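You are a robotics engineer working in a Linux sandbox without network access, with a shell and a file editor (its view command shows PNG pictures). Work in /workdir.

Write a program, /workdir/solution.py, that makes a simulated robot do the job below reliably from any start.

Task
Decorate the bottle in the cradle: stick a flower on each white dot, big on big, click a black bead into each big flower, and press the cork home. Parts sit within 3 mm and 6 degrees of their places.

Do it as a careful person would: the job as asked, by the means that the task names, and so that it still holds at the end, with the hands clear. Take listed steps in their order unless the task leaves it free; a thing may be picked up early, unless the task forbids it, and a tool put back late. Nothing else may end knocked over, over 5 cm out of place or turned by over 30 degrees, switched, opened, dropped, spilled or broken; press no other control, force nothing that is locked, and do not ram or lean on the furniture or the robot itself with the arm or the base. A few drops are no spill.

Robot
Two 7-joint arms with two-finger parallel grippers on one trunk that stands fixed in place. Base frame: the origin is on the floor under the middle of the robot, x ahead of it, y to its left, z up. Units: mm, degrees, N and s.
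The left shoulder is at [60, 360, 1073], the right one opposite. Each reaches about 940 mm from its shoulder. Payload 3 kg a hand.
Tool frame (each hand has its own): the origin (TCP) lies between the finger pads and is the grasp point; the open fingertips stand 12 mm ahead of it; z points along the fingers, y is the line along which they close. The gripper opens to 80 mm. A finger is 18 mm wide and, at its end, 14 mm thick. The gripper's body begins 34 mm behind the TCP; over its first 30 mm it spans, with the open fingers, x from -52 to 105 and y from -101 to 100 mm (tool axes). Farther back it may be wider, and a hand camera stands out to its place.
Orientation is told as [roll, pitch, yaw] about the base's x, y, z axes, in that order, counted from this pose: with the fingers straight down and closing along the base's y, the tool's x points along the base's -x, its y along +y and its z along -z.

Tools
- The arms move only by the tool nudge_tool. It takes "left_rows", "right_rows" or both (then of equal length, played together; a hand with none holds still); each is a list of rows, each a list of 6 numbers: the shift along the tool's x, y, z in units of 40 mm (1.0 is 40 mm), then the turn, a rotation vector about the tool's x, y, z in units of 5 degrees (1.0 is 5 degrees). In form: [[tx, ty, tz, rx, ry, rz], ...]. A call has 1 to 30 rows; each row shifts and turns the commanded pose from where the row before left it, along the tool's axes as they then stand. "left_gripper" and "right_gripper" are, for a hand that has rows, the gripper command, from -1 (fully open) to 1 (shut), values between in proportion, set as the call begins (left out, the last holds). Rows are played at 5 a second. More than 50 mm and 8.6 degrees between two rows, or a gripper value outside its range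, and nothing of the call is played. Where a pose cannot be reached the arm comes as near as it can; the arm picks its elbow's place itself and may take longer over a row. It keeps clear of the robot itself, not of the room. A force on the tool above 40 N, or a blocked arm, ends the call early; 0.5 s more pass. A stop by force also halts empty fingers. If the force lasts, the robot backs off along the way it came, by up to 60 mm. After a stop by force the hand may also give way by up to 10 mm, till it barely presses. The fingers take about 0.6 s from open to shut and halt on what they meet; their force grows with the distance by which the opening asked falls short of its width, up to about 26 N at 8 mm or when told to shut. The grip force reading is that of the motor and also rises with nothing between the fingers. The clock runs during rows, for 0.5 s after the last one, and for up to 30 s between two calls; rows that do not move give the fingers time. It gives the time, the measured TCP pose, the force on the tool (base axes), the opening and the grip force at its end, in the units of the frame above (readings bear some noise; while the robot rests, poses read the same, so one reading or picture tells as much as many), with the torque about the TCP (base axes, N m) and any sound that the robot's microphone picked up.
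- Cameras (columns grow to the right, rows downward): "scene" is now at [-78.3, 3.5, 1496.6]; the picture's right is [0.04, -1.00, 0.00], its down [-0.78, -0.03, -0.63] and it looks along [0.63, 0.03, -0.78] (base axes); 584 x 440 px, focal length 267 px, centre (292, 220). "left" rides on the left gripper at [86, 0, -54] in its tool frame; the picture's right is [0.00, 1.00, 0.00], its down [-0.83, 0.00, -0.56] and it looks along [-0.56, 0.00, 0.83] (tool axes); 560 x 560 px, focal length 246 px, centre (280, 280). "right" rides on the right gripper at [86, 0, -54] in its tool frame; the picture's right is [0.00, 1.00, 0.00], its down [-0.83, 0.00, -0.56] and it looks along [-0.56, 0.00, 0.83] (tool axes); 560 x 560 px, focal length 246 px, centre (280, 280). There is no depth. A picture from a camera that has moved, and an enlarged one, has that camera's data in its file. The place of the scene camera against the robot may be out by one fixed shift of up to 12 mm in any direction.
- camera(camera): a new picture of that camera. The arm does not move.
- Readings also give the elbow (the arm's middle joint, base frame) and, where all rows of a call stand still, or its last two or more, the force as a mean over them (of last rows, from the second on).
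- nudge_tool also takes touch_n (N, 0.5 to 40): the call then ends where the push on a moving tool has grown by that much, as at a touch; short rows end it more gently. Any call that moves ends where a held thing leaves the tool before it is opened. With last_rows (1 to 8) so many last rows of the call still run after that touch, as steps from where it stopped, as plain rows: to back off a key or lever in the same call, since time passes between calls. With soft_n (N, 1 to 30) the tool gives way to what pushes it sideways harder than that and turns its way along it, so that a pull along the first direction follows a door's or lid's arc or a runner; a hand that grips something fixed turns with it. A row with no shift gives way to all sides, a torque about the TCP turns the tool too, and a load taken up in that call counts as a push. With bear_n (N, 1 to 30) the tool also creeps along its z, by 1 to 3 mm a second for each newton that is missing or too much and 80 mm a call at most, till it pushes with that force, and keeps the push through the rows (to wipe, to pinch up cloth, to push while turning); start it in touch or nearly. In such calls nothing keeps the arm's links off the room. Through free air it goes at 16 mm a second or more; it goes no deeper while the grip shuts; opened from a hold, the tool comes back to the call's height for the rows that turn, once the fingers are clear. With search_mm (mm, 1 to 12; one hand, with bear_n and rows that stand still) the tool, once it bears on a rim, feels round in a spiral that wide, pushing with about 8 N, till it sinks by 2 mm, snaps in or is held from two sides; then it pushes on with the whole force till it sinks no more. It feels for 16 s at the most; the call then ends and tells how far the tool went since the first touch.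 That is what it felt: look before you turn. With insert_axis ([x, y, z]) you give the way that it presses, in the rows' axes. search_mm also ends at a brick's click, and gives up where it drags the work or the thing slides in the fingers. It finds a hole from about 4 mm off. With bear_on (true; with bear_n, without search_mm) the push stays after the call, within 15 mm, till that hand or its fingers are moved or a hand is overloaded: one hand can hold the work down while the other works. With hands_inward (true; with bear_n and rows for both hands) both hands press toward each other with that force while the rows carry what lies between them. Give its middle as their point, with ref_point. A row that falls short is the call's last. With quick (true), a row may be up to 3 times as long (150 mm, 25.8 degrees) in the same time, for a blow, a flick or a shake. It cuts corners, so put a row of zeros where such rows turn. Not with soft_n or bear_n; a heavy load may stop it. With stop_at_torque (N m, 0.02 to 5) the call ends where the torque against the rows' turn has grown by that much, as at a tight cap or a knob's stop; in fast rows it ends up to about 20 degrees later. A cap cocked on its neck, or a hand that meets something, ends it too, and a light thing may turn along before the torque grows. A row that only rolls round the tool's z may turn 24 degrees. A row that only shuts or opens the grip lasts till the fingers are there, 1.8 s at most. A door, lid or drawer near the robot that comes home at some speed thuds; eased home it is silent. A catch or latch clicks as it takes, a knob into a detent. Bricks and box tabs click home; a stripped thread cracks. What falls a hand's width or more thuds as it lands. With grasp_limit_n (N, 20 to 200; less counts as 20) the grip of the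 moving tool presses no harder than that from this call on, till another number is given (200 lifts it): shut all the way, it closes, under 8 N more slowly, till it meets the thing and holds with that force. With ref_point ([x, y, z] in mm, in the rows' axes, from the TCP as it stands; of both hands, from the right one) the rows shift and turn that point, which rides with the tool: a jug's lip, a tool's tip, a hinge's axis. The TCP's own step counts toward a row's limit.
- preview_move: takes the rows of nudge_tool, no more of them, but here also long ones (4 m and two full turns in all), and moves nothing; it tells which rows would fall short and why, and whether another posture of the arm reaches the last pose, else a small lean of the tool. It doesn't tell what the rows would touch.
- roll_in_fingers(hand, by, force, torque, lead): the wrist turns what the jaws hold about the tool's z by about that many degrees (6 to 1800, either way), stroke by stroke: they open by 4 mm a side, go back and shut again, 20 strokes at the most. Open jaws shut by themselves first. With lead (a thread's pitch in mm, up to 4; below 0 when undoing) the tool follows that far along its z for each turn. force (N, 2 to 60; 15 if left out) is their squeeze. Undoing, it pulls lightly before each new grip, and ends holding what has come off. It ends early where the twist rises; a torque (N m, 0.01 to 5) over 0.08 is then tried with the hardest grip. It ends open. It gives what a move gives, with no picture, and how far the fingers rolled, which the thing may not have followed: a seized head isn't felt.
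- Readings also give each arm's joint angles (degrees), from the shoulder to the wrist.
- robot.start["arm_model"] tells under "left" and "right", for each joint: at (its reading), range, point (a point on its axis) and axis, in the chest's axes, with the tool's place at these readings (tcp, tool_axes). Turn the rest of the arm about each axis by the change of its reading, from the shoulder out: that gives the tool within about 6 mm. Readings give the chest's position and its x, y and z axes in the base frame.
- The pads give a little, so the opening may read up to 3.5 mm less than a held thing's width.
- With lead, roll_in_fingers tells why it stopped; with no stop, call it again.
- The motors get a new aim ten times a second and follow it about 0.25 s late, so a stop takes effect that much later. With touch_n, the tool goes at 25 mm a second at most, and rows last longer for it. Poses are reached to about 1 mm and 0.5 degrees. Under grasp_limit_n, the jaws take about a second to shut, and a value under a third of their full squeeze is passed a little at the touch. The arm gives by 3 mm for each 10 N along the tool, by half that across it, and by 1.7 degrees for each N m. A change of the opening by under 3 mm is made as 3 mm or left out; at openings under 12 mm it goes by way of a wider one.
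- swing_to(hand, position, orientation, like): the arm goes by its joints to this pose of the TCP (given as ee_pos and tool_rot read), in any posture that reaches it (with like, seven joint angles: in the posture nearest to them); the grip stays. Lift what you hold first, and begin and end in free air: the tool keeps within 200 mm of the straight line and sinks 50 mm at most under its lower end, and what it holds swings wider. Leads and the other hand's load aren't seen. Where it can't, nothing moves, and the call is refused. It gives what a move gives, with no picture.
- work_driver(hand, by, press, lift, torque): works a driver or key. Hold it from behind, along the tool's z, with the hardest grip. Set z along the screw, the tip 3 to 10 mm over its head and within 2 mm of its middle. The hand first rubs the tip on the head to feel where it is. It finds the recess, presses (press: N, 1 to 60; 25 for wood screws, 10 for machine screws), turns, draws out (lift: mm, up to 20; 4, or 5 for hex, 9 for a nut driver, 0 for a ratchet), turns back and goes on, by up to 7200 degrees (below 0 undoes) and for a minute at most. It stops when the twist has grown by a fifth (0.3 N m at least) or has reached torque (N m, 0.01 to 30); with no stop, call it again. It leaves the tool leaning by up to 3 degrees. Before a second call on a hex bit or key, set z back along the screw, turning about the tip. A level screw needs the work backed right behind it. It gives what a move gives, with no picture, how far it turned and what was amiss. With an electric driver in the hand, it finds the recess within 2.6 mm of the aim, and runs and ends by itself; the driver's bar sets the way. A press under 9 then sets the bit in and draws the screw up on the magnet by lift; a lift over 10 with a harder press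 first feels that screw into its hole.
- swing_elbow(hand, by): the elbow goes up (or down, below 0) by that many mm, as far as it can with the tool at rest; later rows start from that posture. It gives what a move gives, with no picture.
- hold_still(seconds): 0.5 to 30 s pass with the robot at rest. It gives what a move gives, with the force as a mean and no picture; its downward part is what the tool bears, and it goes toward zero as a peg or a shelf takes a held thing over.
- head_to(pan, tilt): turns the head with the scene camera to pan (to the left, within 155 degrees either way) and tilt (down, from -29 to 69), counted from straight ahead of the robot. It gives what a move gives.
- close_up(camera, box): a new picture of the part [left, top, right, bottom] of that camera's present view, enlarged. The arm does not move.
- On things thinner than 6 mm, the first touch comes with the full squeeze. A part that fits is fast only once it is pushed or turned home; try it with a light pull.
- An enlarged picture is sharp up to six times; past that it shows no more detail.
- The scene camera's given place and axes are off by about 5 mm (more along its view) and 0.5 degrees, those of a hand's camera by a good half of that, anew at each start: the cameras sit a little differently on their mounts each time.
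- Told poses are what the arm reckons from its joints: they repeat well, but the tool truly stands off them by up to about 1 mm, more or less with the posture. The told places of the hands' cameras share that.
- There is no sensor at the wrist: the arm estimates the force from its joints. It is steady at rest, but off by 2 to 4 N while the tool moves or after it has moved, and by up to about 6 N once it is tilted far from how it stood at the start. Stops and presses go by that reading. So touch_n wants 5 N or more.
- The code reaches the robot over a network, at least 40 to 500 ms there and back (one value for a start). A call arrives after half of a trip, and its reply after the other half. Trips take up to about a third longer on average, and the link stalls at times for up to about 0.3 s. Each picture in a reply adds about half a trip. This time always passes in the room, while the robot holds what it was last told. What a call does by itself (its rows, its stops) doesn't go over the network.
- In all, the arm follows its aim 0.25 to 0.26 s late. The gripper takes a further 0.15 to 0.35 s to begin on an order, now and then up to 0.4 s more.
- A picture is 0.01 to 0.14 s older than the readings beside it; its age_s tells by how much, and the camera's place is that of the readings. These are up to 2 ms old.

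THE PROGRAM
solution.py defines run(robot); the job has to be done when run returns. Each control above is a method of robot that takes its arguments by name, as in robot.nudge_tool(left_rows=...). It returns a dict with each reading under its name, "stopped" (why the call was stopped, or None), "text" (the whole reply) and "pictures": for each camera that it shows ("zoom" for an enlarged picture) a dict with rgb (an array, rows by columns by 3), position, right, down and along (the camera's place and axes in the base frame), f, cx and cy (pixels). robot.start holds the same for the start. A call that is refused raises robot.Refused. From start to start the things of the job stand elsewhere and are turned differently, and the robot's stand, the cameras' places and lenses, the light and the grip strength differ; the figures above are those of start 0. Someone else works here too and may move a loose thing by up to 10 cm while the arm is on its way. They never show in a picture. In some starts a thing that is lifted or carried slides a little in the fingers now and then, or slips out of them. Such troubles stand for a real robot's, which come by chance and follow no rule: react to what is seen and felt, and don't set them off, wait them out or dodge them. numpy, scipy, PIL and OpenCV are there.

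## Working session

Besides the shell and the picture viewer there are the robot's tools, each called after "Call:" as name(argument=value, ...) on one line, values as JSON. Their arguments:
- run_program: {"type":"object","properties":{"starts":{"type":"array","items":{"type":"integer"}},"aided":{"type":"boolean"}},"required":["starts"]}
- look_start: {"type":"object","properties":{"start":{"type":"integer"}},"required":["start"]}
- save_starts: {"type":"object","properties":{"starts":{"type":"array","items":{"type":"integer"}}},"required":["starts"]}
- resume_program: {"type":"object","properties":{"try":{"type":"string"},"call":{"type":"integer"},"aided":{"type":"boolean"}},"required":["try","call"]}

Start 0 reads:
t: 0.0
left_ee_pos: [568.4, 205.6, 1100.4]
left_tool_rot: [0.0, -0.1, 0.0]
left_wrist_force: [0.0, 0.0, 0.0]
left_wrist_torque: [0.0, 0.0, 0.0]
left_opening: 79.9
left_gripper_force: 0.0
left_joint angles: [9.5, -4.0, 7.2, 118.9, 0.5, 65.1, 16.5]
left_elbow: [117.0, 339.8, 1394.1]
right_ee_pos: [592.8, -312.5, 1029.1]
right_tool_rot: [0.0, 0.0, 0.1]
right_wrist_force: [0.0, 0.0, 0.0]
right_wrist_torque: [0.0, 0.0, 0.0]
right_opening: 79.9
right_gripper_force: 0.0
right_joint angles: [4.2, 0.4, 0.9, 124.6, -0.1, 55.0, 5.0]
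right_elbow: [143.9, -351.9, 1387.8]
chest position: [-0.0, -0.0, 1073.1]
chest axes: [[1.0, 0.0004, 0.0], [-0.0004, 1.0, 0.0], [0.0, 0.0, 1.0]]
head pan, tilt: [2.3, 51.1]
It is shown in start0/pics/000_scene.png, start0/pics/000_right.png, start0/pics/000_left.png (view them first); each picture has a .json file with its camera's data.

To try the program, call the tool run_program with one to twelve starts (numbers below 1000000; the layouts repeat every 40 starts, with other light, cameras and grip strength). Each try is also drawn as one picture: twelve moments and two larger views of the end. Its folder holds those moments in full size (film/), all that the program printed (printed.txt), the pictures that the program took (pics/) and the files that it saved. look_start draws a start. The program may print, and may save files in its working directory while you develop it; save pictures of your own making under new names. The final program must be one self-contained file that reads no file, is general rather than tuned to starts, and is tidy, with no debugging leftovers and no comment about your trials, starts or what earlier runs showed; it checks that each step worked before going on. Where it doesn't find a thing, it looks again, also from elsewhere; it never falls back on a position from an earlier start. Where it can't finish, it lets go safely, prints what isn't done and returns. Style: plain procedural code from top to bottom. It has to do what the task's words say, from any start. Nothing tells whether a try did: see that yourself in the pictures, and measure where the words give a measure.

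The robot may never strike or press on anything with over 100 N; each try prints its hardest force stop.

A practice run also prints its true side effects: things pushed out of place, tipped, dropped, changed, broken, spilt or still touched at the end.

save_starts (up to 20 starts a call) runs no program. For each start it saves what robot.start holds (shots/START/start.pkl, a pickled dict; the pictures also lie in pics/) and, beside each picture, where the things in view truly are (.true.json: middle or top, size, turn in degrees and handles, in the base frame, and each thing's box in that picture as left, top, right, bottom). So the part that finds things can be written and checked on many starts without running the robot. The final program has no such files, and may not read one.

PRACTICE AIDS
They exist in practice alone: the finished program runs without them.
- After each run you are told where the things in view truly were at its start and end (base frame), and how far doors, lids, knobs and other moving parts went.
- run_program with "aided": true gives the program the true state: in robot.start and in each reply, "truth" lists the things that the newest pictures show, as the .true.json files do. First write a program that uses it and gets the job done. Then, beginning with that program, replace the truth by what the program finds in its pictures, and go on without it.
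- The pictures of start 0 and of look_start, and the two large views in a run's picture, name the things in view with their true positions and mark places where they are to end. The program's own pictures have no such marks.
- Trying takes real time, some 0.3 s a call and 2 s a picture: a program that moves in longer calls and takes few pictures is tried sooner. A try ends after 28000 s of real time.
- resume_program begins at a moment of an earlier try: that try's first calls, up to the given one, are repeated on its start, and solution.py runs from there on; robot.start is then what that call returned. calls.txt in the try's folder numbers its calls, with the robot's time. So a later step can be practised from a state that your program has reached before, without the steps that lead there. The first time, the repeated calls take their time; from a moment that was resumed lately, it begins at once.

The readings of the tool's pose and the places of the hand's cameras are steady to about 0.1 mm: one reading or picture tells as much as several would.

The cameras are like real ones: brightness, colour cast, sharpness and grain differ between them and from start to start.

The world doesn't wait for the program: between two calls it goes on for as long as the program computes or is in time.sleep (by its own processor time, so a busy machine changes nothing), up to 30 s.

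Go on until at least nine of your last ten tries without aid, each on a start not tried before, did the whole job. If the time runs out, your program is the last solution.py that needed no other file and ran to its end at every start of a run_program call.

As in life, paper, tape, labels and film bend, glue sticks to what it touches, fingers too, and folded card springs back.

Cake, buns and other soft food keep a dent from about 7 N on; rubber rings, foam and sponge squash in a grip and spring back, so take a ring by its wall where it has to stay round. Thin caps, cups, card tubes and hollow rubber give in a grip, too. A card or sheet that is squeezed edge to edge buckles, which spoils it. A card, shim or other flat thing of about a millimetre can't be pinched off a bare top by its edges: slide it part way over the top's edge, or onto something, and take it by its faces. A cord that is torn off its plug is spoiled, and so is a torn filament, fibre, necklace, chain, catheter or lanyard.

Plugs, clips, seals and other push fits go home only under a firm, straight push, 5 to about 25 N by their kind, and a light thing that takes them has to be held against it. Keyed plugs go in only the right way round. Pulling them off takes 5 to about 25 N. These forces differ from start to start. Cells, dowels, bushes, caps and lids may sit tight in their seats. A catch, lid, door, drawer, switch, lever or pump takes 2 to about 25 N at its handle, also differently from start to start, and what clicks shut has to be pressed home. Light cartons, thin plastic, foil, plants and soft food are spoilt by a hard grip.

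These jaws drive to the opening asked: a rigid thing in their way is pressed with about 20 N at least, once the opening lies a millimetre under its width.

```bash
cd /workdir; ls -laR . | head -50; cat start0/pics/*.json; nproc; free -g; python3 -c "import cv2, scipy, numpy; print(cv2.__version__, scipy.__version__, numpy.__version__)"; pip list 2>/dev/null
```

```text
.:
total 16
drwxr-xr-x  4 agent agent 4096 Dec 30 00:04 .
drwxr-xr-x 22 root  root  4096 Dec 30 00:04 ..
drwxr-xr-x  2 agent agent 4096 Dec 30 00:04 pics
drwxr-xr-x  3 agent agent 4096 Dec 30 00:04 start0

./pics:
total 8
drwxr-xr-x 2 agent agent 4096 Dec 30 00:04 .
drwxr-xr-x 4 agent agent 4096 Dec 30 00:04 ..

./start0:
total 12
drwxr-xr-x 3 agent agent 4096 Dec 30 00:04 .
drwxr-xr-x 4 agent agent 4096 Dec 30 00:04 ..
drwxr-xr-x 2 agent agent 4096 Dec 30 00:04 pics

./start0/pics:
total 1336
drwxr-xr-x 2 agent agent   4096 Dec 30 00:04 .
drwxr-xr-x 3 agent agent   4096 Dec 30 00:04 ..
-rw-r--r-- 1 agent agent    194 Jan  1  1970 000_left.json
-rw-r--r-- 1 agent agent 472238 Jan  1  1970 000_left.png
-rw-r--r-- 1 agent agent    196 Jan  1  1970 000_right.json
-rw-r--r-- 1 agent agent 443552 Jan  1  1970 000_right.png
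-rw-r--r-- 1 agent agent    194 Jan  1  1970 000_scene.json
-rw-r--r-- 1 agent agent 421890 Jan  1  1970 000_scene.png
{"position": [481.6, 205.3, 1154.5], "right": [0.0001, 1.0, -0.0022], "down": [0.8264, 0.0012, 0.5631], "along": [0.5631, -0.0018, -0.8264], "f": 246.5, "cx": 280.0, "cy": 280.0, "age_s": 0.037}{"position": [507.4, -312.8, 1081.5], "right": [-0.0006, 1.0, -0.0028], "down": [0.8266, 0.0021, 0.5627], "along": [0.5627, -0.0019, -0.8267], "f": 246.5, "cx": 280.0, "cy": 280.0, "age_s": 0.029}{"position": [-78.3, 3.5, 1496.6], "right": [0.0407, -0.9992, 0.0], "down": [-0.7775, -0.0317, -0.6281], "along": [0.6276, 0.0256, -0.7781], "f": 266.8, "cx": 292.0, "cy": 220.0, "age_s": 0.035}2
               total        used        free      shared  buff/cache   available
Mem:               3           0           3           0           0           3
Swap:              0           0           0
4.12.0 1.16.1 2.3.5
```

View /workdir/start0/pics/000_scene.png

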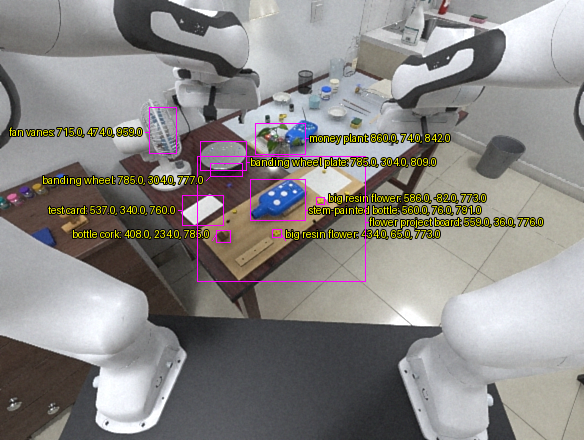

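View /workdir/start0/pics/000_right.png

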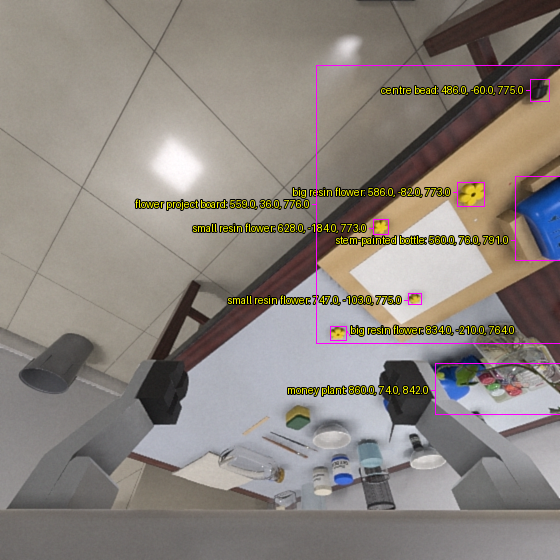

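View /workdir/start0/pics/000_left.png

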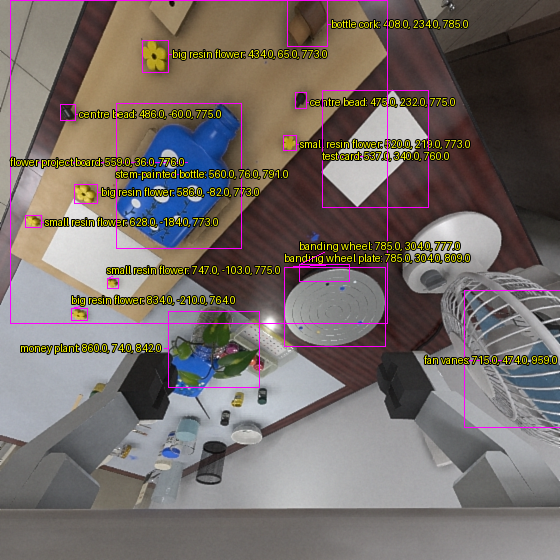

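Call:
save_starts(starts=[0,1,2,3,4,5,6,7,8,9,10,11,12,13,14,15,16,17,18,19])

```text
shots/0: start.pkl, pics/000_scene.true.json, pics/000_right.true.json, pics/000_left.true.json
shots/1: start.pkl, pics/000_scene.true.json, pics/000_right.true.json, pics/000_left.true.json
shots/2: start.pkl, pics/000_scene.true.json, pics/000_right.true.json, pics/000_left.true.json
shots/3: start.pkl, pics/000_scene.true.json, pics/000_right.true.json, pics/000_left.true.json
shots/4: start.pkl, pics/000_scene.true.json, pics/000_right.true.json, pics/000_left.true.json
shots/5: start.pkl, pics/000_scene.true.json, pics/000_right.true.json, pics/000_left.true.json
shots/6: start.pkl, pics/000_scene.true.json, pics/000_right.true.json, pics/000_left.true.json
shots/7: start.pkl, pics/000_scene.true.json, pics/000_right.true.json, pics/000_left.true.json
shots/8: start.pkl, pics/000_scene.true.json, pics/000_right.true.json, pics/000_left.true.json
shots/9: start.pkl, pics/000_scene.true.json, pics/000_right.true.json, pics/000_left.true.json
shots/10: start.pkl, pics/000_scene.true.json, pics/000_right.true.json, pics/000_left.true.json
shots/11: start.pkl, pics/000_scene.true.json, pics/000_right.true.json, pics/000_left.true.json
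shots/12: start.pkl, pics/000_scene.true.json, pics/000_right.true.json, pics/000_left.true.json
shots/13: start.pkl, pics/000_scene.true.json, pics/000_right.true.json, pics/000_left.true.json
shots/14: start.pkl, pics/000_scene.true.json, pics/000_right.true.json, pics/000_left.true.json
shots/15: start.pkl, pics/000_scene.true.json, pics/000_right.true.json, pics/000_left.true.json
shots/16: start.pkl, pics/000_scene.true.json, pics/000_right.true.json, pics/000_left.true.json
shots/17: start.pkl, pics/000_scene.true.json, pics/000_right.true.json, pics/000_left.true.json
shots/18: start.pkl, pics/000_scene.true.json, pics/000_right.true.json, pics/000_left.true.json
shots/19: start.pkl, pics/000_scene.true.json, pics/000_right.true.json, pics/000_left.true.json
```

Call:
look_start(start=1)

```text
t: 0.0
left_ee_pos: [663.1, 223.1, 1059.1]
left_tool_rot: [0.0, 0.0, 0.0]
left_wrist_force: [0.0, 0.0, 0.0]
left_wrist_torque: [0.0, 0.0, 0.0]
left_opening: 80.0
left_gripper_force: 0.1
left_joint angles: [8.7, 12.8, 4.4, 103.7, -1.1, 63.6, 13.5]
left_elbow: [207.0, 331.0, 1363.0]
right_ee_pos: [627.4, -302.4, 1072.0]
right_tool_rot: [0.0, -0.1, 0.0]
right_wrist_force: [0.0, 0.0, 0.0]
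right_wrist_torque: [0.0, 0.0, 0.0]
right_opening: 80.0
right_gripper_force: 0.1
right_joint angles: [5.6, 3.8, 0.2, 113.7, 0.0, 62.5, 5.8]
right_elbow: [162.8, -350.1, 1383.1]
chest position: [-0.1, 0.1, 1073.1]
chest axes: [[1.0, 0.0, 0.0], [0.0, 1.0, 0.0], [0.0, 0.0, 1.0]]
head pan, tilt: [-3.7, 47.4]
pictures: runs/002_start1/pics/000_scene.png, runs/002_start1/pics/000_right.png, runs/002_start1/pics/000_left.png
```

Call:
save_starts(starts=[20,21,22,23,24,25,26,27,28,29,30,31,32,33,34,35,36,37,38,39])

```text
shots/20: start.pkl, pics/000_scene.true.json, pics/000_right.true.json, pics/000_left.true.json
shots/21: start.pkl, pics/000_scene.true.json, pics/000_right.true.json, pics/000_left.true.json
shots/22: start.pkl, pics/000_scene.true.json, pics/000_right.true.json, pics/000_left.true.json
shots/23: start.pkl, pics/000_scene.true.json, pics/000_right.true.json, pics/000_left.true.json
shots/24: start.pkl, pics/000_scene.true.json, pics/000_right.true.json, pics/000_left.true.json
shots/25: start.pkl, pics/000_scene.true.json, pics/000_right.true.json, pics/000_left.true.json
shots/26: start.pkl, pics/000_scene.true.json, pics/000_right.true.json, pics/000_left.true.json
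shots/27: start.pkl, pics/000_scene.true.json, pics/000_right.true.json, pics/000_left.true.json
shots/28: start.pkl, pics/000_scene.true.json, pics/000_right.true.json, pics/000_left.true.json
shots/29: start.pkl, pics/000_scene.true.json, pics/000_right.true.json, pics/000_left.true.json
shots/30: start.pkl, pics/000_scene.true.json, pics/000_right.true.json, pics/000_left.true.json
shots/31: start.pkl, pics/000_scene.true.json, pics/000_right.true.json, pics/000_left.true.json
shots/32: start.pkl, pics/000_scene.true.json, pics/000_right.true.json, pics/000_left.true.json
shots/33: start.pkl, pics/000_scene.true.json, pics/000_right.true.json, pics/000_left.true.json
shots/34: start.pkl, pics/000_scene.true.json, pics/000_right.true.json, pics/000_left.true.json
shots/35: start.pkl, pics/000_scene.true.json, pics/000_right.true.json, pics/000_left.true.json
shots/36: start.pkl, pics/000_scene.true.json, pics/000_right.true.json, pics/000_left.true.json
shots/37: start.pkl, pics/000_scene.true.json, pics/000_right.true.json, pics/000_left.true.json
shots/38: start.pkl, pics/000_scene.true.json, pics/000_right.true.json, pics/000_left.true.json
shots/39: start.pkl, pics/000_scene.true.json, pics/000_right.true.json, pics/000_left.true.json
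```

```bash
cd /workdir; ls shots/0 shots/0/pics; cat shots/0/pics/000_left.true.json; python3 -c "
import pickle
d=pickle.load(open('shots/0/start.pkl','rb'))
for k,v in d.items():
    if k!='pictures': print(k, ':', v)
print({k:list(v.keys()) for k,v in d['pictures'].items()})
"
```

```text
shots/0:
pics
start.pkl

shots/0/pics:
000_left.json
000_left.png
000_left.true.json
000_right.json
000_right.png
000_right.true.json
000_scene.json
000_scene.png
000_scene.true.json
{"time_s": 0.0, "things": [{"name": "big resin flower", "centre": [434.0, 65.0, 773.0], "size": [27.0, 26.0, 9.0], "yaw": -110.0, "tilt": 0, "foot_top_z": [769.0, 778.0], "box": [142, 40, 168, 72]}, {"name": "big resin flower", "centre": [834.0, -210.0, 764.0], "size": [27.0, 26.0, 9.0], "yaw": -100.0, "tilt": 0, "foot_top_z": [760.0, 769.0], "box": [71, 308, 87, 320]}, {"name": "big resin flower", "centre": [586.0, -82.0, 773.0], "size": [27.0, 26.0, 9.0], "yaw": 13.0, "tilt": 0, "foot_top_z": [769.0, 778.0], "box": [74, 184, 97, 203]}, {"name": "small resin flower", "centre": [520.0, 219.0, 773.0], "size": [17.0, 16.0, 9.0], "yaw": -60.0, "tilt": 0, "foot_top_z": [769.0, 778.0], "box": [283, 135, 296, 150]}, {"name": "small resin flower", "centre": [628.0, -184.0, 773.0], "size": [17.0, 16.0, 9.0], "yaw": 162.0, "tilt": 0, "foot_top_z": [769.0, 778.0], "box": [25, 215, 41, 227]}, {"name": "small resin flower", "centre": [747.0, -103.0, 775.0], "size": [17.0, 16.0, 9.0], "yaw": 62.0, "tilt": 0, "foot_top_z": [770.0, 779.0], "box": [107, 278, 118, 288]}, {"name": "centre bead", "centre": [475.0, 232.0, 775.0], "size": [12.0, 12.0, 16.0], "yaw": -119.0, "tilt": 90, "foot_top_z": [768.0, 782.0], "box": [295, 92, 306, 108]}, {"name": "centre bead", "centre": [486.0, -60.0, 775.0], "size": [12.0, 12.0, 16.0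], "yaw": 107.0, "tilt": 90, "foot_top_z": [768.0, 782.0], "box": [60, 104, 75, 120]}, {"name": "bottle cork", "centre": [408.0, 234.0, 785.0], "size": [32.0, 32.0, 35.0], "yaw": -134.0, "tilt": 90, "foot_top_z": [768.0, 802.0], "box": [287, 0, 327, 46]}, {"name": "fan vanes", "centre": [715.0, 474.0, 959.0], "moves": "turns", "axis": [-0.52, 0.86, 0.0], "pivot": [701.0, 497.0, 959.0], "now": 0.0, "shut_open": [0.0, 180.0], "box": [464, 290, 560, 427]}, {"name": "stem-painted bottle", "centre": [560.0, 76.0, 791.0], "size": [103.0, 44.0, 205.0], "yaw": 45.0, "tilt": 90, "foot_top_z": [769.0, 813.0], "box": [116, 103, 241, 248]}, {"name": "test card", "centre": [537.0, 340.0, 760.0], "size": [125.0, 80.0, 1.0], "yaw": -40.0, "tilt": 0, "foot_top_z": [760.0, 761.0], "box": [322, 90, 428, 207]}, {"name": "flower project board", "centre": [559.0, 36.0, 776.0], "size": [600.0, 240.0, 33.0], "yaw": -45.0, "tilt": 0, "foot_top_z": [760.0, 793.0], "box": [10, 0, 387, 323]}, {"name": "banding wheel plate", "centre": [785.0, 304.0, 809.0], "handles": [[723.0, 242.0, 809.0]], "moves": "turns", "axis": [0.0, 0.0, 1.0], "pivot": [785.0, 304.0, 800.0], "now": -0.0, "shut_open": [0.0, 180.0], "box": [284, 267, 385, 346]}, {"name": "money plant", "centre": [860.0, 74.0, 842.0], "size": [217.0, 137.0, 155.0], "yaw": -45.0, "tilt": 0, "foot_top_z": [765.0, 920.0], "box": [168, 311, 259, 387]}, {"name": "banding wheel", "centre": [785.0, 304.0, 777.0], "size": [136.0, 136.0, 35.0], "yaw": -45.0, "tilt": 0, "foot_top_z": [760.0, 795.0], "box": [299, 264, 349, 281]}]}stopped : None
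text : t: 0.0
left_ee_pos: [568.4, 205.6, 1100.4]
left_tool_rot: [0.0, -0.1, 0.0]
left_wrist_force: [0.0, 0.0, 0.0]
left_wrist_torque: [0.0, 0.0, 0.0]
left_opening: 79.9
left_gripper_force: 0.0
left_joint angles: [9.5, -4.0, 7.2, 118.9, 0.5, 65.1, 16.5]
left_elbow: [117.0, 339.8, 1394.1]
right_ee_pos: [592.8, -312.5, 1029.1]
right_tool_rot: [0.0, 0.0, 0.1]
right_wrist_force: [0.0, 0.0, 0.0]
right_wrist_torque: [0.0, 0.0, 0.0]
right_opening: 79.9
right_gripper_force: 0.0
right_joint angles: [4.2, 0.4, 0.9, 124.6, -0.1, 55.0, 5.0]
right_elbow: [143.9, -351.9, 1387.8]
chest position: [-0.0, -0.0, 1073.1]
chest axes: [[1.0, 0.0004, 0.0], [-0.0004, 1.0, 0.0], [0.0, 0.0, 1.0]]
head pan, tilt: [2.3, 51.1]
t : 0.0
left_ee_pos : [568.4, 205.6, 1100.4]
left_tool_rot : [0.0, -0.1, 0.0]
left_wrist_force : [0.0, 0.0, 0.0]
left_wrist_torque : [0.0, 0.0, 0.0]
left_opening : 79.9
left_gripper_force : 0.0
left_joint angles : [9.5, -4.0, 7.2, 118.9, 0.5, 65.1, 16.5]
left_elbow : [117.0, 339.8, 1394.1]
right_ee_pos : [592.8, -312.5, 1029.1]
right_tool_rot : [0.0, 0.0, 0.1]
right_wrist_force : [0.0, 0.0, 0.0]
right_wrist_torque : [0.0, 0.0, 0.0]
right_opening : 79.9
right_gripper_force : 0.0
right_joint angles : [4.2, 0.4, 0.9, 124.6, -0.1, 55.0, 5.0]
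right_elbow : [143.9, -351.9, 1387.8]
chest position : [-0.0, -0.0, 1073.1]
chest axes : [[1.0, 0.0004, 0.0], [-0.0004, 1.0, 0.0], [0.0, 0.0, 1.0]]
head pan, tilt : [2.3, 51.1]
arm_model : {'left': {'at': [9.5, -4.05, 7.25, 118.9, 0.54, 65.06, 16.52], 'range': [[-164.0, 164.0], [-99.0, 99.0], [-164.0, 164.0], [6.0, 174.0], [-164.0, 164.0], [-33.0, 179.0], [-209.0, 119.0]], 'point': [[60.0, 360.0, 0.0], [60.0, 360.0, 0.0], [38.0, 363.7, 315.2], [116.8, 339.9, 321.0], [483.9, 230.4, 234.3], [483.9, 230.4, 234.3], [568.4, 205.4, 127.4]], 'axis': [[0.0, 0.0, -1.0], [0.165, 0.9863, 0.0], [0.0696, -0.0117, -0.9975], [0.2878, 0.9576, 0.0089], [-0.8699, 0.2575, 0.4207], [0.2841, 0.9588, 0.0004], [-0.0011, -0.0001, 1.0]], 'slides': [False, False, False, False, False, False, False], 'tcp': [568.5, 205.4, 27.4], 'tool_axes': [[-1.0, -0.0004, -0.0011], [-0.0004, 1.0, 0.0001], [0.0011, 0.0001, -1.0]]}, 'right': {'at': [4.16, 0.4, 0.93, 124.55, -0.05, 55.01, 5.04], 'range': [[-164.0, 164.0], [-99.0, 99.0], [-164.0, 164.0], [6.0, 174.0], [-164.0, 164.0], [-33.0, 179.0], [-209.0, 119.0]], 'point': [[60.0, -360.0, 0.0], [60.0, -360.0, 0.0], [62.2, -359.8, 316.0], [144.4, -352.5, 315.4], [504.9, -320.4, 163.1], [504.9, -320.4, 163.1], [592.7, -312.6, 56.1]], 'axis': [[0.0, 0.0, 1.0], [-0.0725, 0.9974, 0.0], [0.0069, 0.0005, 1.0], [-0.0887, 0.9961, 0.0001], [0.8164, 0.0728, -0.5729], [-0.0892, 0.996, -0.0006], [0.0007, -0.0006, -1.0]], 'slides': [False, False, False, False, False, False, False], 'tcp': [592.7, -312.7, -43.9], 'tool_axes': [[-1.0, -0.0013, -0.0007], [-0.0013, 1.0, -0.0006], [0.0007, -0.0006, -1.0]]}}
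{'scene': ['position', 'right', 'down', 'along', 'f', 'cx', 'cy', 'age_s', 'rgb'], 'right': ['position', 'right', 'down', 'along', 'f', 'cx', 'cy', 'age_s', 'rgb'], 'left': ['position', 'right', 'down', 'along', 'f', 'cx', 'cy', 'age_s', 'rgb']}
```

View /workdir/runs/002_start1/pics/000_scene.png

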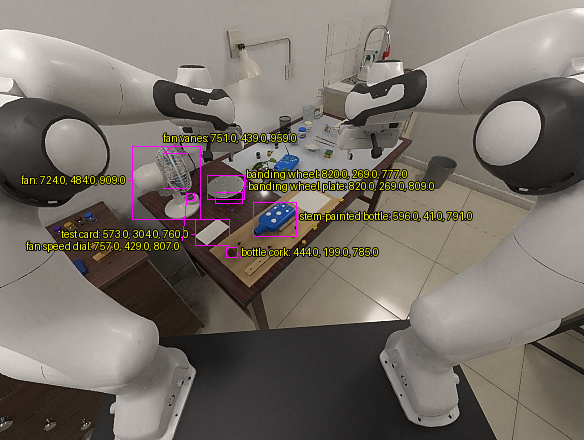

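View /workdir/runs/002_start1/pics/000_left.png

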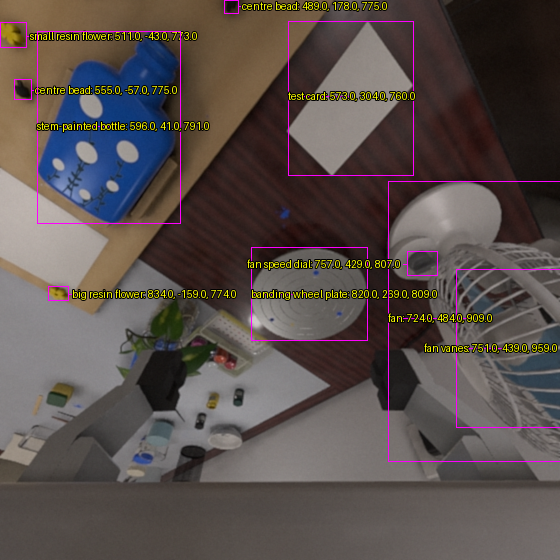

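```bash
cd /workdir; cat > tab.py <<'E'
import json,pickle,glob,numpy as np
def things(s):
    out=[]
    for c in ['scene','left','right']:
        for t in json.load(open(f'shots/{s}/pics/000_{c}.true.json'))['things']:
            if not any(o['name']==t['name'] and o['centre']==t['centre'] for o in out): out.append(t)
    return out
if __name__=='__main__':
  for s in range(40):
    T=things(s)
    d=pickle.load(open(f'shots/{s}/start.pkl','rb'))
    b=[t for t in T if t['name']=='flower project board']
    bo=[t for t in T if t['name']=='stem-painted bottle']
    print('---',s,'L',d['left_ee_pos'],'R',d['right_ee_pos'],'head',d['head pan, tilt'],'f',[d['pictures'][c]['f'] for c in ['scene','left','right']], 'chest',d['chest position'])
    print('  board',[(t['centre'],t['yaw'],t['size']) for t in b],'bottle',[(t['centre'],t['yaw'],t['size'],t['tilt']) for t in bo])
    for n in ['big resin flower','small resin flower','centre bead','bottle cork']:
        print('   ',n[:8],[(tuple(int(v) for v in t['centre']),int(t['yaw']),t['tilt']) for t in T if t['name']==n])
E
python3 tab.py | head -130
```

```text
--- 0 L [568.4, 205.6, 1100.4] R [592.8, -312.5, 1029.1] head [2.3, 51.1] f [266.8, 246.5, 246.5] chest [-0.0, -0.0, 1073.1]
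  board [([559.0, 36.0, 776.0], -45.0, [600.0, 240.0, 33.0])] bottle [([560.0, 76.0, 791.0], 45.0, [103.0, 44.0, 205.0], 90)]
    big resi [((434, 65, 773), -110, 0), ((834, -210, 764), -100, 0), ((586, -82, 773), 13, 0)]
    small re [((520, 219, 773), -60, 0), ((628, -184, 773), 162, 0), ((747, -103, 775), 62, 0)]
    centre b [((475, 232, 775), -119, 90), ((486, -60, 775), 107, 90)]
    bottle c [((408, 234, 785), -134, 90)]
--- 1 L [663.1, 223.1, 1059.1] R [627.4, -302.4, 1072.0] head [-3.7, 47.4] f [221.6, 246.5, 246.5] chest [-0.1, 0.1, 1073.1]
  board [] bottle [([596.0, 41.0, 791.0], 45.0, [103.0, 44.0, 205.0], 90)]
    big resi [((834, -159, 774), 113, 3), ((722, -291, 773), 54, 0), ((559, -139, 772), 41, 42)]
    small re [((511, -43, 773), -82, 0), ((484, -86, 764), 109, 0), ((641, -209, 773), 171, 0)]
    centre b [((555, -57, 775), -114, 90), ((489, 178, 775), -101, 90)]
    bottle c [((444, 199, 785), -135, 90)]
--- 2 L [533.3, 389.6, 1112.6] R [682.6, -108.8, 1046.1] head [8.2, 48.2] f [299.9, 246.5, 246.5] chest [-0.1, -0.1, 1073.1]
  board [] bottle []
    big resi [((616, -177, 764), 68, 0), ((642, -117, 773), 29, 0), ((456, 134, 773), 21, 0)]
    small re [((521, 243, 773), 128, 0), ((500, 36, 775), -102, 0), ((521, 158, 773), -58, 0)]
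    centre b [((469, 222, 775), -15, 90), ((522, 360, 775), -28, 90), ((506, 82, 775), -15, 90)]
    bottle c [((604, 426, 785), -180, 90)]
--- 3 L [546.9, 137.2, 1113.9] R [583.4, -315.4, 1041.5] head [-5.7, 46.7] f [247.4, 246.5, 246.5] chest [0.0, 0.1, 1073.0]
  board [([665.0, -70.0, 776.0], -45.0, [600.0, 240.0, 33.0])] bottle [([666.0, -30.0, 791.0], 45.0, [103.0, 44.0, 205.0], 90)]
    big resi [((627, -200, 773), 169, 0), ((763, -122, 773), 127, 0), ((800, -155, 775), -22, 0)]
    small re [((590, -178, 764), 106, 0), ((604, -138, 773), -61, 0), ((718, -252, 773), 176, 0)]
    centre b [((600, 116, 775), -83, 90), ((472, 85, 775), -130, 90), ((460, 141, 775), 122, 90)]
    bottle c [((515, 128, 785), -134, 90)]
--- 4 L [569.0, 117.9, 1052.1] R [552.3, -330.2, 1044.2] head [3.9, 47.1] f [301.5, 246.5, 246.5] chest [0.1, 0.2, 1072.9]
  board [([629.0, -35.0, 776.0], -45.0, [600.0, 240.0, 33.0])] bottle [([631.0, 5.0, 791.0], 45.0, [103.0, 44.0, 205.0], 90)]
    big resi [((718, -107, 774), -85, 3), ((900, -261, 764), -56, 0), ((702, -224, 774), 49, 3)]
    small re [((583, -81, 773), -54, 0), ((805, -63, 773), -108, 0), ((617, -225, 764), 79, 180)]
    centre b [((509, 214, 775), 24, 90), ((652, -256, 766), 79, 90)]
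    bottle c [((479, 163, 785), -135, 90)]
--- 5 L [623.1, 140.9, 1118.0] R [523.6, -362.4, 1112.1] head [-10.6, 47.9] f [248.7, 246.5, 246.5] chest [-0.1, -0.0, 1072.8]
  board [] bottle [([631.0, -65.0, 791.0], 45.0, [103.0, 44.0, 205.0], 90)]
    big resi [((559, -146, 773), 116, 0), ((923, -355, 764), 59, 0), ((658, -287, 773), -154, 0)]
    small re [((873, -211, 773), 164, 0), ((746, -182, 775), 59, 0), ((687, -202, 773), 31, 0)]
    centre b [((568, -190, 775), 87, 90), ((420, -95, 766), 26, 90), ((473, -147, 766), -46, 90)]
    bottle c [((479, 92, 785), -135, 90)]
--- 6 L [531.7, 122.6, 1037.6] R [545.4, -250.0, 1075.0] head [0.3, 49.4] f [234.7, 246.5, 246.5] chest [0.0, -0.2, 1072.8]
  board [([559.0, -35.0, 776.0], -45.0, [600.0, 240.0, 33.0])] bottle [([560.0, 5.0, 791.0], 45.0, [103.0, 44.0, 205.0], 90)]
    big resi [((649, -126, 775), -107, 0), ((593, -178, 775), -70, 5), ((714, -132, 775), 74, 0)]
    small re [((643, -238, 773), 180, 0), ((504, -97, 773), 140, 0), ((801, -267, 764), -10, 0)]
    centre b [((490, -64, 775), 164, 90), ((542, -138, 775), 27, 90), ((450, 77, 775), -162, 90)]
    bottle c [((409, 163, 785), -135, 90)]
--- 7 L [515.3, 172.4, 1107.0] R [621.9, -270.7, 1078.0] head [-8.3, 49.9] f [225.2, 246.5, 246.5] chest [-0.2, -0.1, 1073.1]
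  board [] bottle [([600.0, 7.0, 791.0], 0.0, [103.0, 44.0, 205.0], 90)]
    big resi [((465, -189, 773), 104, 0), ((434, -86, 764), 150, 0), ((495, -369, 764), 119, 0)]
    small re [((581, -196, 775), -100, 0), ((516, -13, 773), -46, 0), ((434, -24, 764), 104, 0)]
    centre b [((541, 253, 775), -139, 90), ((541, 151, 775), -158, 90), ((654, 240, 775), -117, 90)]
    bottle c [((604, 226, 785), -180, 90)]
--- 8 L [627.5, 180.1, 1022.1] R [519.7, -217.8, 1046.9] head [2.4, 51.6] f [250.0, 246.5, 246.5] chest [-0.0, 0.1, 1073.2]
  board [([523.0, 0.0, 776.0], -45.0, [600.0, 240.0, 33.0])] bottle [([525.0, 41.0, 791.0], 45.0, [103.0, 44.0, 205.0], 90)]
    big resi [((631, -159, 775), 5, 0), ((629, -58, 774), -44, 3), ((659, -218, 775), 53, 0)]
    small re [((796, -202, 764), 178, 0), ((412, -42, 773), -87, 0), ((684, -321, 764), 172, 0)]
    centre b []
    bottle c [((373, 199, 785), -135, 90)]
--- 9 L [500.4, 315.8, 1030.9] R [567.2, -226.8, 1082.9] head [6.0, 48.5] f [256.6, 246.5, 246.5] chest [0.1, -0.0, 1073.0]
  board [([559.0, 106.0, 776.0], -45.0, [600.0, 240.0, 33.0])] bottle [([560.0, 147.0, 791.0], 45.0, [103.0, 44.0, 205.0], 90)]
    big resi [((495, 67, 773), -108, 0), ((432, 84, 773), -21, 0), ((731, -152, 771), -135, 38)]
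    small re [((629, 29, 773), 41, 0), ((658, -150, 773), -85, 0), ((544, -40, 773), -26, 0)]
    centre b [((439, 142, 775), -78, 90), ((483, 272, 775), 147, 90), ((418, 261, 775), 17, 90)]
    bottle c [((408, 305, 785), -134, 90)]
--- 10 L [580.3, 220.4, 1075.7] R [613.5, -164.7, 1063.7] head [4.3, 47.8] f [223.0, 246.5, 246.5] chest [0.0, -0.1, 1073.0]
  board [([594.0, 71.0, 776.0], -45.0, [600.0, 240.0, 33.0])] bottle [([596.0, 111.0, 791.0], 45.0, [103.0, 44.0, 205.0], 90)]
    big resi [((535, 34, 773), -62, 0), ((529, -42, 771), 135, 34), ((811, -122, 773), -113, 0)]
    small re [((815, -189, 764), -72, 0), ((672, -6, 773), 70, 0), ((742, -184, 773), -155, 0)]
    centre b [((453, 82, 775), 28, 90), ((511, 77, 775), -2, 90)]
    bottle c [((444, 269, 785), -135, 90)]
--- 11 L [583.0, 169.7, 1051.2] R [505.3, -324.1, 1111.4] head [-6.9, 49.5] f [283.8, 246.5, 246.5] chest [-0.1, 0.0, 1073.0]
  board [] bottle [([596.0, -30.0, 791.0], 45.0, [103.0, 44.0, 205.0], 90)]
    big resi [((760, -304, 774), -67, 3), ((479, -80, 773), 98, 0), ((855, -239, 772), -118, 38)]
    small re [((792, -347, 764), -152, 0), ((753, -214, 775), -113, 0), ((663, -159, 773), 96, 0)]
    centre b [((542, 101, 775), -74, 90), ((451, 177, 775), -128, 90)]
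    bottle c [((444, 128, 785), -134, 90)]
--- 12 L [608.4, 138.8, 1094.2] R [472.3, -348.2, 1131.0] head [-5.3, 44.7] f [229.0, 246.5, 246.5] chest [0.1, 0.1, 1072.8]
  board [([665.0, -70.0, 776.0], -45.0, [600.0, 240.0, 33.0])] bottle [([666.0, -30.0, 791.0], 45.0, [103.0, 44.0, 205.0], 90)]
    big resi [((735, -210, 775), 160, 0), ((689, -270, 771), -162, 37), ((661, -222, 773), 121, 0)]
    small re [((670, -167, 773), -15, 0), ((865, -346, 764), 77, 0), ((781, -303, 774), -16, 4)]
    centre b [((483, 86, 775), -130, 90), ((558, 167, 775), -155, 90), ((582, -98, 775), -172, 90)]
    bottle c [((515, 128, 785), -134, 90)]
--- 13 L [540.4, 336.8, 1045.7] R [522.5, -111.3, 1109.9] head [3.5, 47.4] f [281.1, 246.5, 246.5] chest [0.1, 0.1, 1073.0]
  board [] bottle [([596.0, 112.0, 791.0], 45.0, [103.0, 44.0, 205.0], 90)]
    big resi [((537, 268, 773), -88, 0), ((830, -122, 772), -88, 38), ((724, -27, 775), -88, 0)]
    small re [((556, -85, 764), 47, 0), ((717, -172, 773), 162, 0), ((481, 4, 769), -116, 41)]
    centre b [((544, 36, 775), -173, 90), ((428, 103, 776), -120, 103), ((466, 192, 775), 75, 90)]
    bottle c [((444, 269, 785), -134, 90)]
--- 14 L [578.2, 215.7, 1080.9] R [486.1, -328.6, 1105.1] head [2.7, 50.3] f [300.5, 246.5, 246.5] chest [0.0, 0.0, 1073.0]
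  board [] bottle [([525.0, 41.0, 791.0], 45.0, [103.0, 44.0, 205.0], 90)]
    big resi [((828, -234, 764), -105, 0), ((752, -295, 764), -159, 0), ((634, -41, 773), -107, 0)]
    small re [((452, -81, 773), -123, 0), ((595, -267, 764), -80, 0), ((663, -266, 773), 160, 0)]
    centre b [((477, -147, 766), -160, 90), ((425, 196, 775), -137, 90)]
    bottle c [((373, 199, 785), -134, 90)]
--- 15 L [631.8, 210.4, 1044.9] R [575.9, -258.1, 1122.1] head [5.3, 53.4] f [231.5, 246.5, 246.5] chest [0.0, -0.1, 1073.1]
  board [] bottle [([525.0, 41.0, 791.0], 45.0, [103.0, 44.0, 205.0], 90)]
    big resi [((617, -54, 773), -35, 0), ((673, -268, 773), 118, 0), ((455, -72, 773), -133, 0)]
    small re [((400, -5, 773), 144, 0), ((522, -190, 768), 142, 90)]
    centre b [((436, -18, 775), 42, 90), ((498, -125, 775), -26, 90)]
    bottle c [((373, 199, 785), -134, 90)]
--- 16 L [632.5, 150.5, 1032.0] R [483.6, -238.0, 1074.0] head [-2.1, 43.1] f [255.0, 246.5, 246.5] chest [-0.2, -0.1, 1072.9]
  board [([720.0, -70.0, 776.0], -90.0, [600.0, 240.0, 33.0])] bottle [([750.0, -43.0, 791.0], 0.0, [103.0, 44.0, 205.0], 90)]
    big resi [((634, -209, 774), -173, 3), ((730, -384, 769), 70, 21), ((633, -86, 773), -62, 0)]
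    small re [((805, -441, 764), -180, 0), ((677, -182, 773), 55, 0), ((621, -270, 773), -138, 0)]
    centre b [((678, 204, 775), -69, 90), ((792, 195, 775), -110, 90), ((618, -175, 775), -99, 90)]
    bottle c [((754, 176, 785), -180, 90)]
--- 17 L [544.9, 248.5, 1021.2] R [578.7, -287.8, 1108.7] head [-0.1, 48.4] f [268.0, 246.5, 246.5] chest [-0.1, -0.0, 1073.0]
  board [] bottle [([596.0, 41.0, 791.0], 45.0, [103.0, 44.0, 205.0], 90)]
    big resi [((629, -150, 774), 31, 4), ((754, -44, 774), 116, 3), ((763, -285, 764), -104, 0)]
    small re [((870, -211, 764), -141, 0), ((723, -115, 775), -115, 0), ((694, -46, 773), -179, 0)]
    centre b [((449, 262, 775), -176, 90), ((498, -60, 775), 25, 90), ((524, 2, 775), -102, 90)]
    bottle c [((444, 199, 785), -135, 90)]
--- 18 L [531.0, 280.4, 1057.9] R [578.2, -300.7, 1096.1] head [6.0, 46.4] f [258.1, 246.5, 246.5] chest [-0.1, 0.2, 1072.9]
  board [] bottle [([560.0, 76.0, 791.0], 45.0, [103.0, 44.0, 205.0], 90)]
    big resi [((651, -29, 773), -150, 0), ((609, -133, 774), -68, 3), ((710, -262, 764), 115, 0)]
    small re [((448, 161, 773), -89, 0), ((463, 50, 773), -111, 0), ((743, -73, 775), -120, 0)]
    centre b [((375, 255, 775), -105, 90), ((438, -45, 766), -18, 90), ((529, -87, 775), -12, 90)]
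    bottle c [((408, 234, 785), -134, 90)]
--- 19 L [654.5, 206.7, 1081.0] R [556.2, -371.3, 1127.8] head [7.4, 57.6] f [296.4, 246.5, 246.5] chest [0.0, -0.1, 1073.0]
  board [] bottle [([525.0, 41.0, 791.0], 45.0, [103.0, 44.0, 205.0], 90)]
    big resi [((617, -89, 775), -25, 0), ((487, -32, 773), 42, 0), ((654, -265, 773), -13, 0)]
    small re [((334, 41, 773), -37, 0), ((681, -47, 774), -157, 7), ((478, -138, 764), -139, 0)]
    centre b [((447, -122, 766), -106, 90)]
    bottle c [((373, 199, 785), -134, 90)]
--- 20 L [584.9, 230.6, 1033.7] R [522.0, -327.7, 1060.5] head [4.9, 52.4] f [222.1, 246.5, 246.5] chest [-0.0, 0.1, 1073.0]
  board [([559.0, -35.0, 776.0], -45.0, [600.0, 240.0, 33.0])] bottle [([560.0, 6.0, 791.0], 45.0, [103.0, 44.0, 205.0], 90)]
    big resi [((764, -202, 775), -169, 0), ((745, -92, 773), -152, 0), ((586, -149, 773), 36, 0)]
    small re [((673, -245, 775), 179, 0), ((699, -162, 775), 99, 0), ((795, -327, 764), 117, 0)]
    centre b [((457, -134, 766), -121, 90)]
    bottle c [((408, 163, 785), -134, 90)]
--- 21 L [630.3, 193.3, 1130.8] R [567.9, -374.7, 1023.4] head [-5.9, 53.0] f [254.9, 246.5, 246.5] chest [-0.0, 0.2, 1073.0]
  board [] bottle [([525.0, 41.0, 791.0], 45.0, [103.0, 44.0, 205.0], 90)]
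    big resi [((779, -248, 764), -108, 0), ((467, -14, 773), 139, 0), ((678, -262, 773), 74, 0)]
    small re [((576, -213, 773), 82, 0), ((480, -100, 773), 100, 0), ((630, -132, 775), -122, 0)]
```

```bash
cd /workdir; python3 tab.py | tail -n +131 | grep -v '^---' | cut -c1-200; python3 - <<'E'
from PIL import Image
import pickle
ims=[pickle.load(open(f'/workdir/shots/{s}/start.pkl','rb'))['pictures']['scene']['rgb'] for s in range(40)]
import numpy as np
W=Image.new('RGB',(584*3,440*3))
for i,s in enumerate([2,7,16,22,25,28,31,34,37]):
    W.paste(Image.fromarray(ims[s]),((i%3)*584,(i//3)*440))
W.save('/workdir/pics/m1.png')
E
```

```text
    centre b [((530, -154, 775), 41, 90)]
    bottle c [((373, 199, 785), -134, 90)]
  board [([559.0, 36.0, 776.0], -45.0, [600.0, 240.0, 33.0])] bottle [([560.0, 76.0, 791.0], 45.0, [103.0, 44.0, 205.0], 90)]
    big resi [((622, -165, 773), -72, 0), ((679, -197, 774), 66, 4), ((773, -34, 773), -122, 0)]
    small re [((762, -260, 764), 111, 0), ((392, 13, 764), 78, 0), ((822, -118, 773), 41, 0)]
    centre b [((401, 116, 775), 99, 90), ((427, 45, 775), 26, 90), ((579, -118, 775), -53, 90)]
    bottle c [((408, 234, 785), -134, 90)]
  board [([520.0, 30.0, 776.0], -90.0, [600.0, 240.0, 33.0])] bottle [([550.0, 57.0, 791.0], 0.0, [103.0, 44.0, 205.0], 90)]
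    big resi [((409, -98, 773), -121, 0), ((445, -217, 775), 167, 5), ((405, -25, 773), 43, 0)]
    small re [((484, -174, 775), 113, 0), ((611, -204, 773), -79, 0), ((518, -81, 773), 81, 0)]
    centre b [((455, -9, 775), -49, 90), ((404, 81, 775), 40, 90), ((592, 192, 775), 49, 90)]
    bottle c [((554, 276, 785), -180, 90)]
  board [([670.0, 180.0, 776.0], -90.0, [600.0, 240.0, 33.0])] bottle [([700.0, 207.0, 791.0], 0.0, [103.0, 44.0, 205.0], 90)]
    big resi [((633, -155, 764), -21, 0), ((583, 41, 774), -173, 3), ((759, -91, 773), 60, 0)]
    small re [((587, 136, 773), -96, 0), ((695, 75, 773), -150, 0), ((712, -203, 764), 95, 0)]
    centre b [((562, 222, 775), -149, 90), ((710, 387, 775), -125, 90), ((543, 230, 768), 129, 135)]
    bottle c [((704, 426, 785), -180, 90)]
  board [([594.0, -70.0, 776.0], -45.0, [600.0, 240.0, 33.0])] bottle [([596.0, -30.0, 791.0], 45.0, [103.0, 44.0, 205.0], 90)]
    big resi [((533, -193, 769), 30, 24), ((835, -321, 764), 171, 0), ((703, -311, 773), -125, 0)]
    small re [((576, -162, 773), 160, 0), ((611, -220, 773), 149, 0), ((821, -184, 774), 54, 5)]
    centre b [((328, 1, 768), -111, 135), ((503, 157, 775), -97, 90), ((449, 50, 775), -39, 90)]
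    bottle c [((444, 128, 785), -134, 90)]
  board [([629.0, -106.0, 776.0], -45.0, [600.0, 240.0, 33.0])] bottle [([631.0, -65.0, 791.0], 45.0, [103.0, 44.0, 205.0], 90)]
    big resi [((752, -344, 774), 125, 3), ((605, -195, 773), -40, 0), ((832, -161, 773), 176, 0)]
    small re [((496, -129, 773), -153, 0), ((706, -309, 773), -61, 0), ((721, -185, 774), 96, 6)]
    centre b [((462, 145, 775), -133, 90), ((647, 22, 775), 102, 90), ((720, -230, 776), 75, 90)]
    bottle c [((479, 93, 785), -134, 90)]
  board [([670.0, -20.0, 776.0], -90.0, [600.0, 240.0, 33.0])] bottle [([700.0, 7.0, 791.0], 0.0, [103.0, 44.0, 205.0], 90)]
    big resi [((563, 22, 773), 52, 0), ((680, -334, 769), 98, 21), ((589, -167, 774), -121, 4)]
    small re [((591, -305, 773), -47, 0), ((725, -160, 775), -139, 0), ((534, -286, 764), 105, 0)]
    centre b [((643, 184, 775), -34, 90), ((600, 58, 775), -89, 90), ((600, -95, 775), -51, 90)]
    bottle c [((704, 226, 785), -180, 90)]
  board [([629.0, -35.0, 776.0], -45.0, [600.0, 240.0, 33.0])] bottle [([631.0, 6.0, 791.0], 45.0, [103.0, 44.0, 205.0], 90)]
    big resi [((802, -292, 772), -158, 40), ((538, -105, 773), -136, 0), ((686, -244, 773), -86, 0)]
    small re [((620, -179, 773), 80, 0), ((806, -203, 775), -37, 0), ((871, -195, 773), 8, 0)]
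    centre b [((381, 121, 775), -25, 90), ((456, 230, 766), -169, 90), ((712, -133, 776), -116, 90)]
    bottle c [((479, 163, 785), -134, 90)]
  board [([629.0, 36.0, 776.0], -45.0, [600.0, 240.0, 33.0])] bottle [([631.0, 76.0, 791.0], 45.0, [103.0, 44.0, 205.0], 90)]
    big resi [((629, -51, 773), 88, 0), ((518, 29, 773), -114, 0), ((832, -36, 773), 161, 0)]
    small re [((773, -265, 768), 48, 90), ((746, -180, 775), 147, 0), ((523, -25, 773), -28, 0)]
    centre b [((609, -2, 775), 11, 90), ((410, 60, 766), -173, 90), ((481, 44, 775), -97, 90)]
    bottle c [((479, 234, 785), -134, 90)]
  board [([559.0, 36.0, 776.0], -45.0, [600.0, 240.0, 33.0])] bottle [([560.0, 76.0, 791.0], 45.0, [103.0, 44.0, 205.0], 90)]
    big resi [((656, -168, 775), -33, 5), ((733, -205, 773), 45, 0), ((554, -119, 773), -121, 0)]
    small re [((673, -239, 773), 119, 0), ((761, -172, 773), 39, 0), ((702, 3, 774), -41, 6)]
    centre b [((492, -84, 766), -33, 90), ((547, -33, 775), 133, 90), ((568, -173, 766), 44, 90)]
    bottle c [((408, 234, 785), -134, 90)]
  board [([820.0, 30.0, 776.0], -90.0, [600.0, 240.0, 33.0])] bottle [([850.0, 57.0, 791.0], 0.0, [103.0, 44.0, 205.0], 90)]
    big resi [((749, -48, 773), 169, 0), ((837, -316, 764), -56, 0), ((695, -259, 771), 81, 33)]
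    small re [((848, -88, 774), 148, 5), ((706, 115, 773), -33, 0), ((685, 41, 764), 177, 0)]
    centre b [((686, 188, 766), 73, 90), ((767, 44, 775), 123, 90), ((793, 337, 766), 85, 90)]
    bottle c [((854, 276, 785), -180, 90)]
  board [([559.0, -35.0, 776.0], -45.0, [600.0, 240.0, 33.0])] bottle [([560.0, 5.0, 791.0], 45.0, [103.0, 44.0, 205.0], 90)]
    big resi [((621, -143, 774), -59, 4), ((741, -123, 775), 36, 0), ((772, -240, 773), -61, 0)]
    small re [((506, -61, 773), -142, 0), ((719, -311, 769), -145, 37), ((632, -256, 773), -159, 0)]
    centre b [((400, 94, 775), -169, 90), ((398, -68, 766), 26, 90)]
    bottle c [((409, 163, 785), -135, 90)]
  board [] bottle [([550.0, 57.0, 791.0], 0.0, [103.0, 44.0, 205.0], 90)]
    big resi [((417, 91, 773), 8, 0), ((624, -320, 764), -63, 0), ((583, -86, 774), 126, 3)]
    small re [((502, -190, 775), -74, 0), ((481, -241, 775), 138, 0)]
    centre b [((580, 206, 775), -114, 90), ((623, 112, 775), -85, 90), ((483, 249, 775), -74, 90)]
    bottle c [((554, 276, 785), -180, 90)]
  board [] bottle [([525.0, 41.0, 791.0], 45.0, [103.0, 44.0, 205.0], 90)]
    big resi [((523, -183, 769), -78, 24), ((610, -72, 773), 46, 0), ((660, -38, 775), -175, 5)]
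    small re [((693, -85, 775), 30, 0), ((448, -64, 773), 125, 0)]
    centre b [((473, 191, 775), -123, 90), ((424, 29, 775), -125, 90)]
    bottle c [((373, 199, 785), -134, 90)]
  board [([670.0, -20.0, 776.0], -90.0, [600.0, 240.0, 33.0])] bottle [([700.0, 7.0, 791.0], 0.0, [103.0, 44.0, 205.0], 90)]
    big resi [((764, 160, 773), 57, 0), ((565, -239, 773), 63, 0), ((593, -153, 775), -59, 5)]
    small re [((747, -396, 764), 138, 0), ((572, 56, 773), -111, 0), ((580, -317, 773), 22, 0)]
    centre b [((598, 108, 775), 150, 90), ((664, -124, 775), 57, 90), ((557, 120, 775), -52, 90)]
    bottle c [((704, 226, 785), -180, 90)]
  board [([570.0, -20.0, 776.0], -90.0, [600.0, 240.0, 33.0])] bottle [([600.0, 7.0, 791.0], 0.0, [103.0, 44.0, 205.0], 90)]
    big resi [((446, 10, 771), 156, 38), ((510, 3, 773), 153, 0), ((550, -213, 775), 9, 0)]
    small re [((473, -61, 773), 112, 0), ((656, -313, 773), -41, 0), ((511, -178, 775), -120, 0)]
    centre b [((661, 204, 775), 58, 90), ((526, -50, 775), 169, 90), ((557, 251, 775), -142, 90)]
    bottle c [((604, 226, 785), -180, 90)]
  board [([629.0, -106.0, 776.0], -45.0, [600.0, 240.0, 33.0])] bottle [([631.0, -65.0, 791.0], 45.0, [103.0, 44.0, 205.0], 90)]
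    big resi [((693, -364, 764), 27, 0), ((526, -107, 773), -161, 0), ((801, -380, 764), 103, 0)]
    small re [((612, -200, 773), 29, 0), ((617, -259, 773), -100, 0), ((888, -267, 773), 156, 0)]
    centre b [((364, -28, 768), -116, 135), ((566, -184, 775), -41, 90), ((563, 95, 775), -79, 90)]
    bottle c [((479, 93, 785), -134, 90)]
  board [([523.0, 71.0, 776.0], -45.0, [600.0, 240.0, 33.0])] bottle [([525.0, 112.0, 791.0], 45.0, [103.0, 44.0, 205.0], 90)]
    big resi [((730, -151, 772), 141, 42), ((445, -1, 773), -132, 0), ((480, 43, 773), -36, 0)]
    small re [((660, -53, 775), 32, 0), ((600, 3, 773), -63, 0), ((579, -105, 773), 156, 0)]
    centre b [((407, 333, 775), -64, 90), ((428, 200, 775), -40, 90), ((481, -35, 775), -40, 90)]
    bottle c [((373, 269, 785), -134, 90)]
  board [([770.0, -120.0, 776.0], -90.0, [600.0, 240.0, 33.0])] bottle [([800.0, -93.0, 791.0], 0.0, [103.0, 44.0, 205.0], 90)]
    big resi [((651, -57, 773), -110, 0), ((715, -176, 773), -173, 0), ((646, -130, 772), 74, 38)]
    small re [((815, -261, 775), -79, 0), ((699, -115, 773), 67, 0), ((691, -297, 774), 145, 6)]
    centre b [((761, 135, 775), -132, 90), ((707, -55, 775), -142, 90), ((719, 171, 775), 151, 90)]
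    bottle c [((804, 126, 785), -180, 90)]
```

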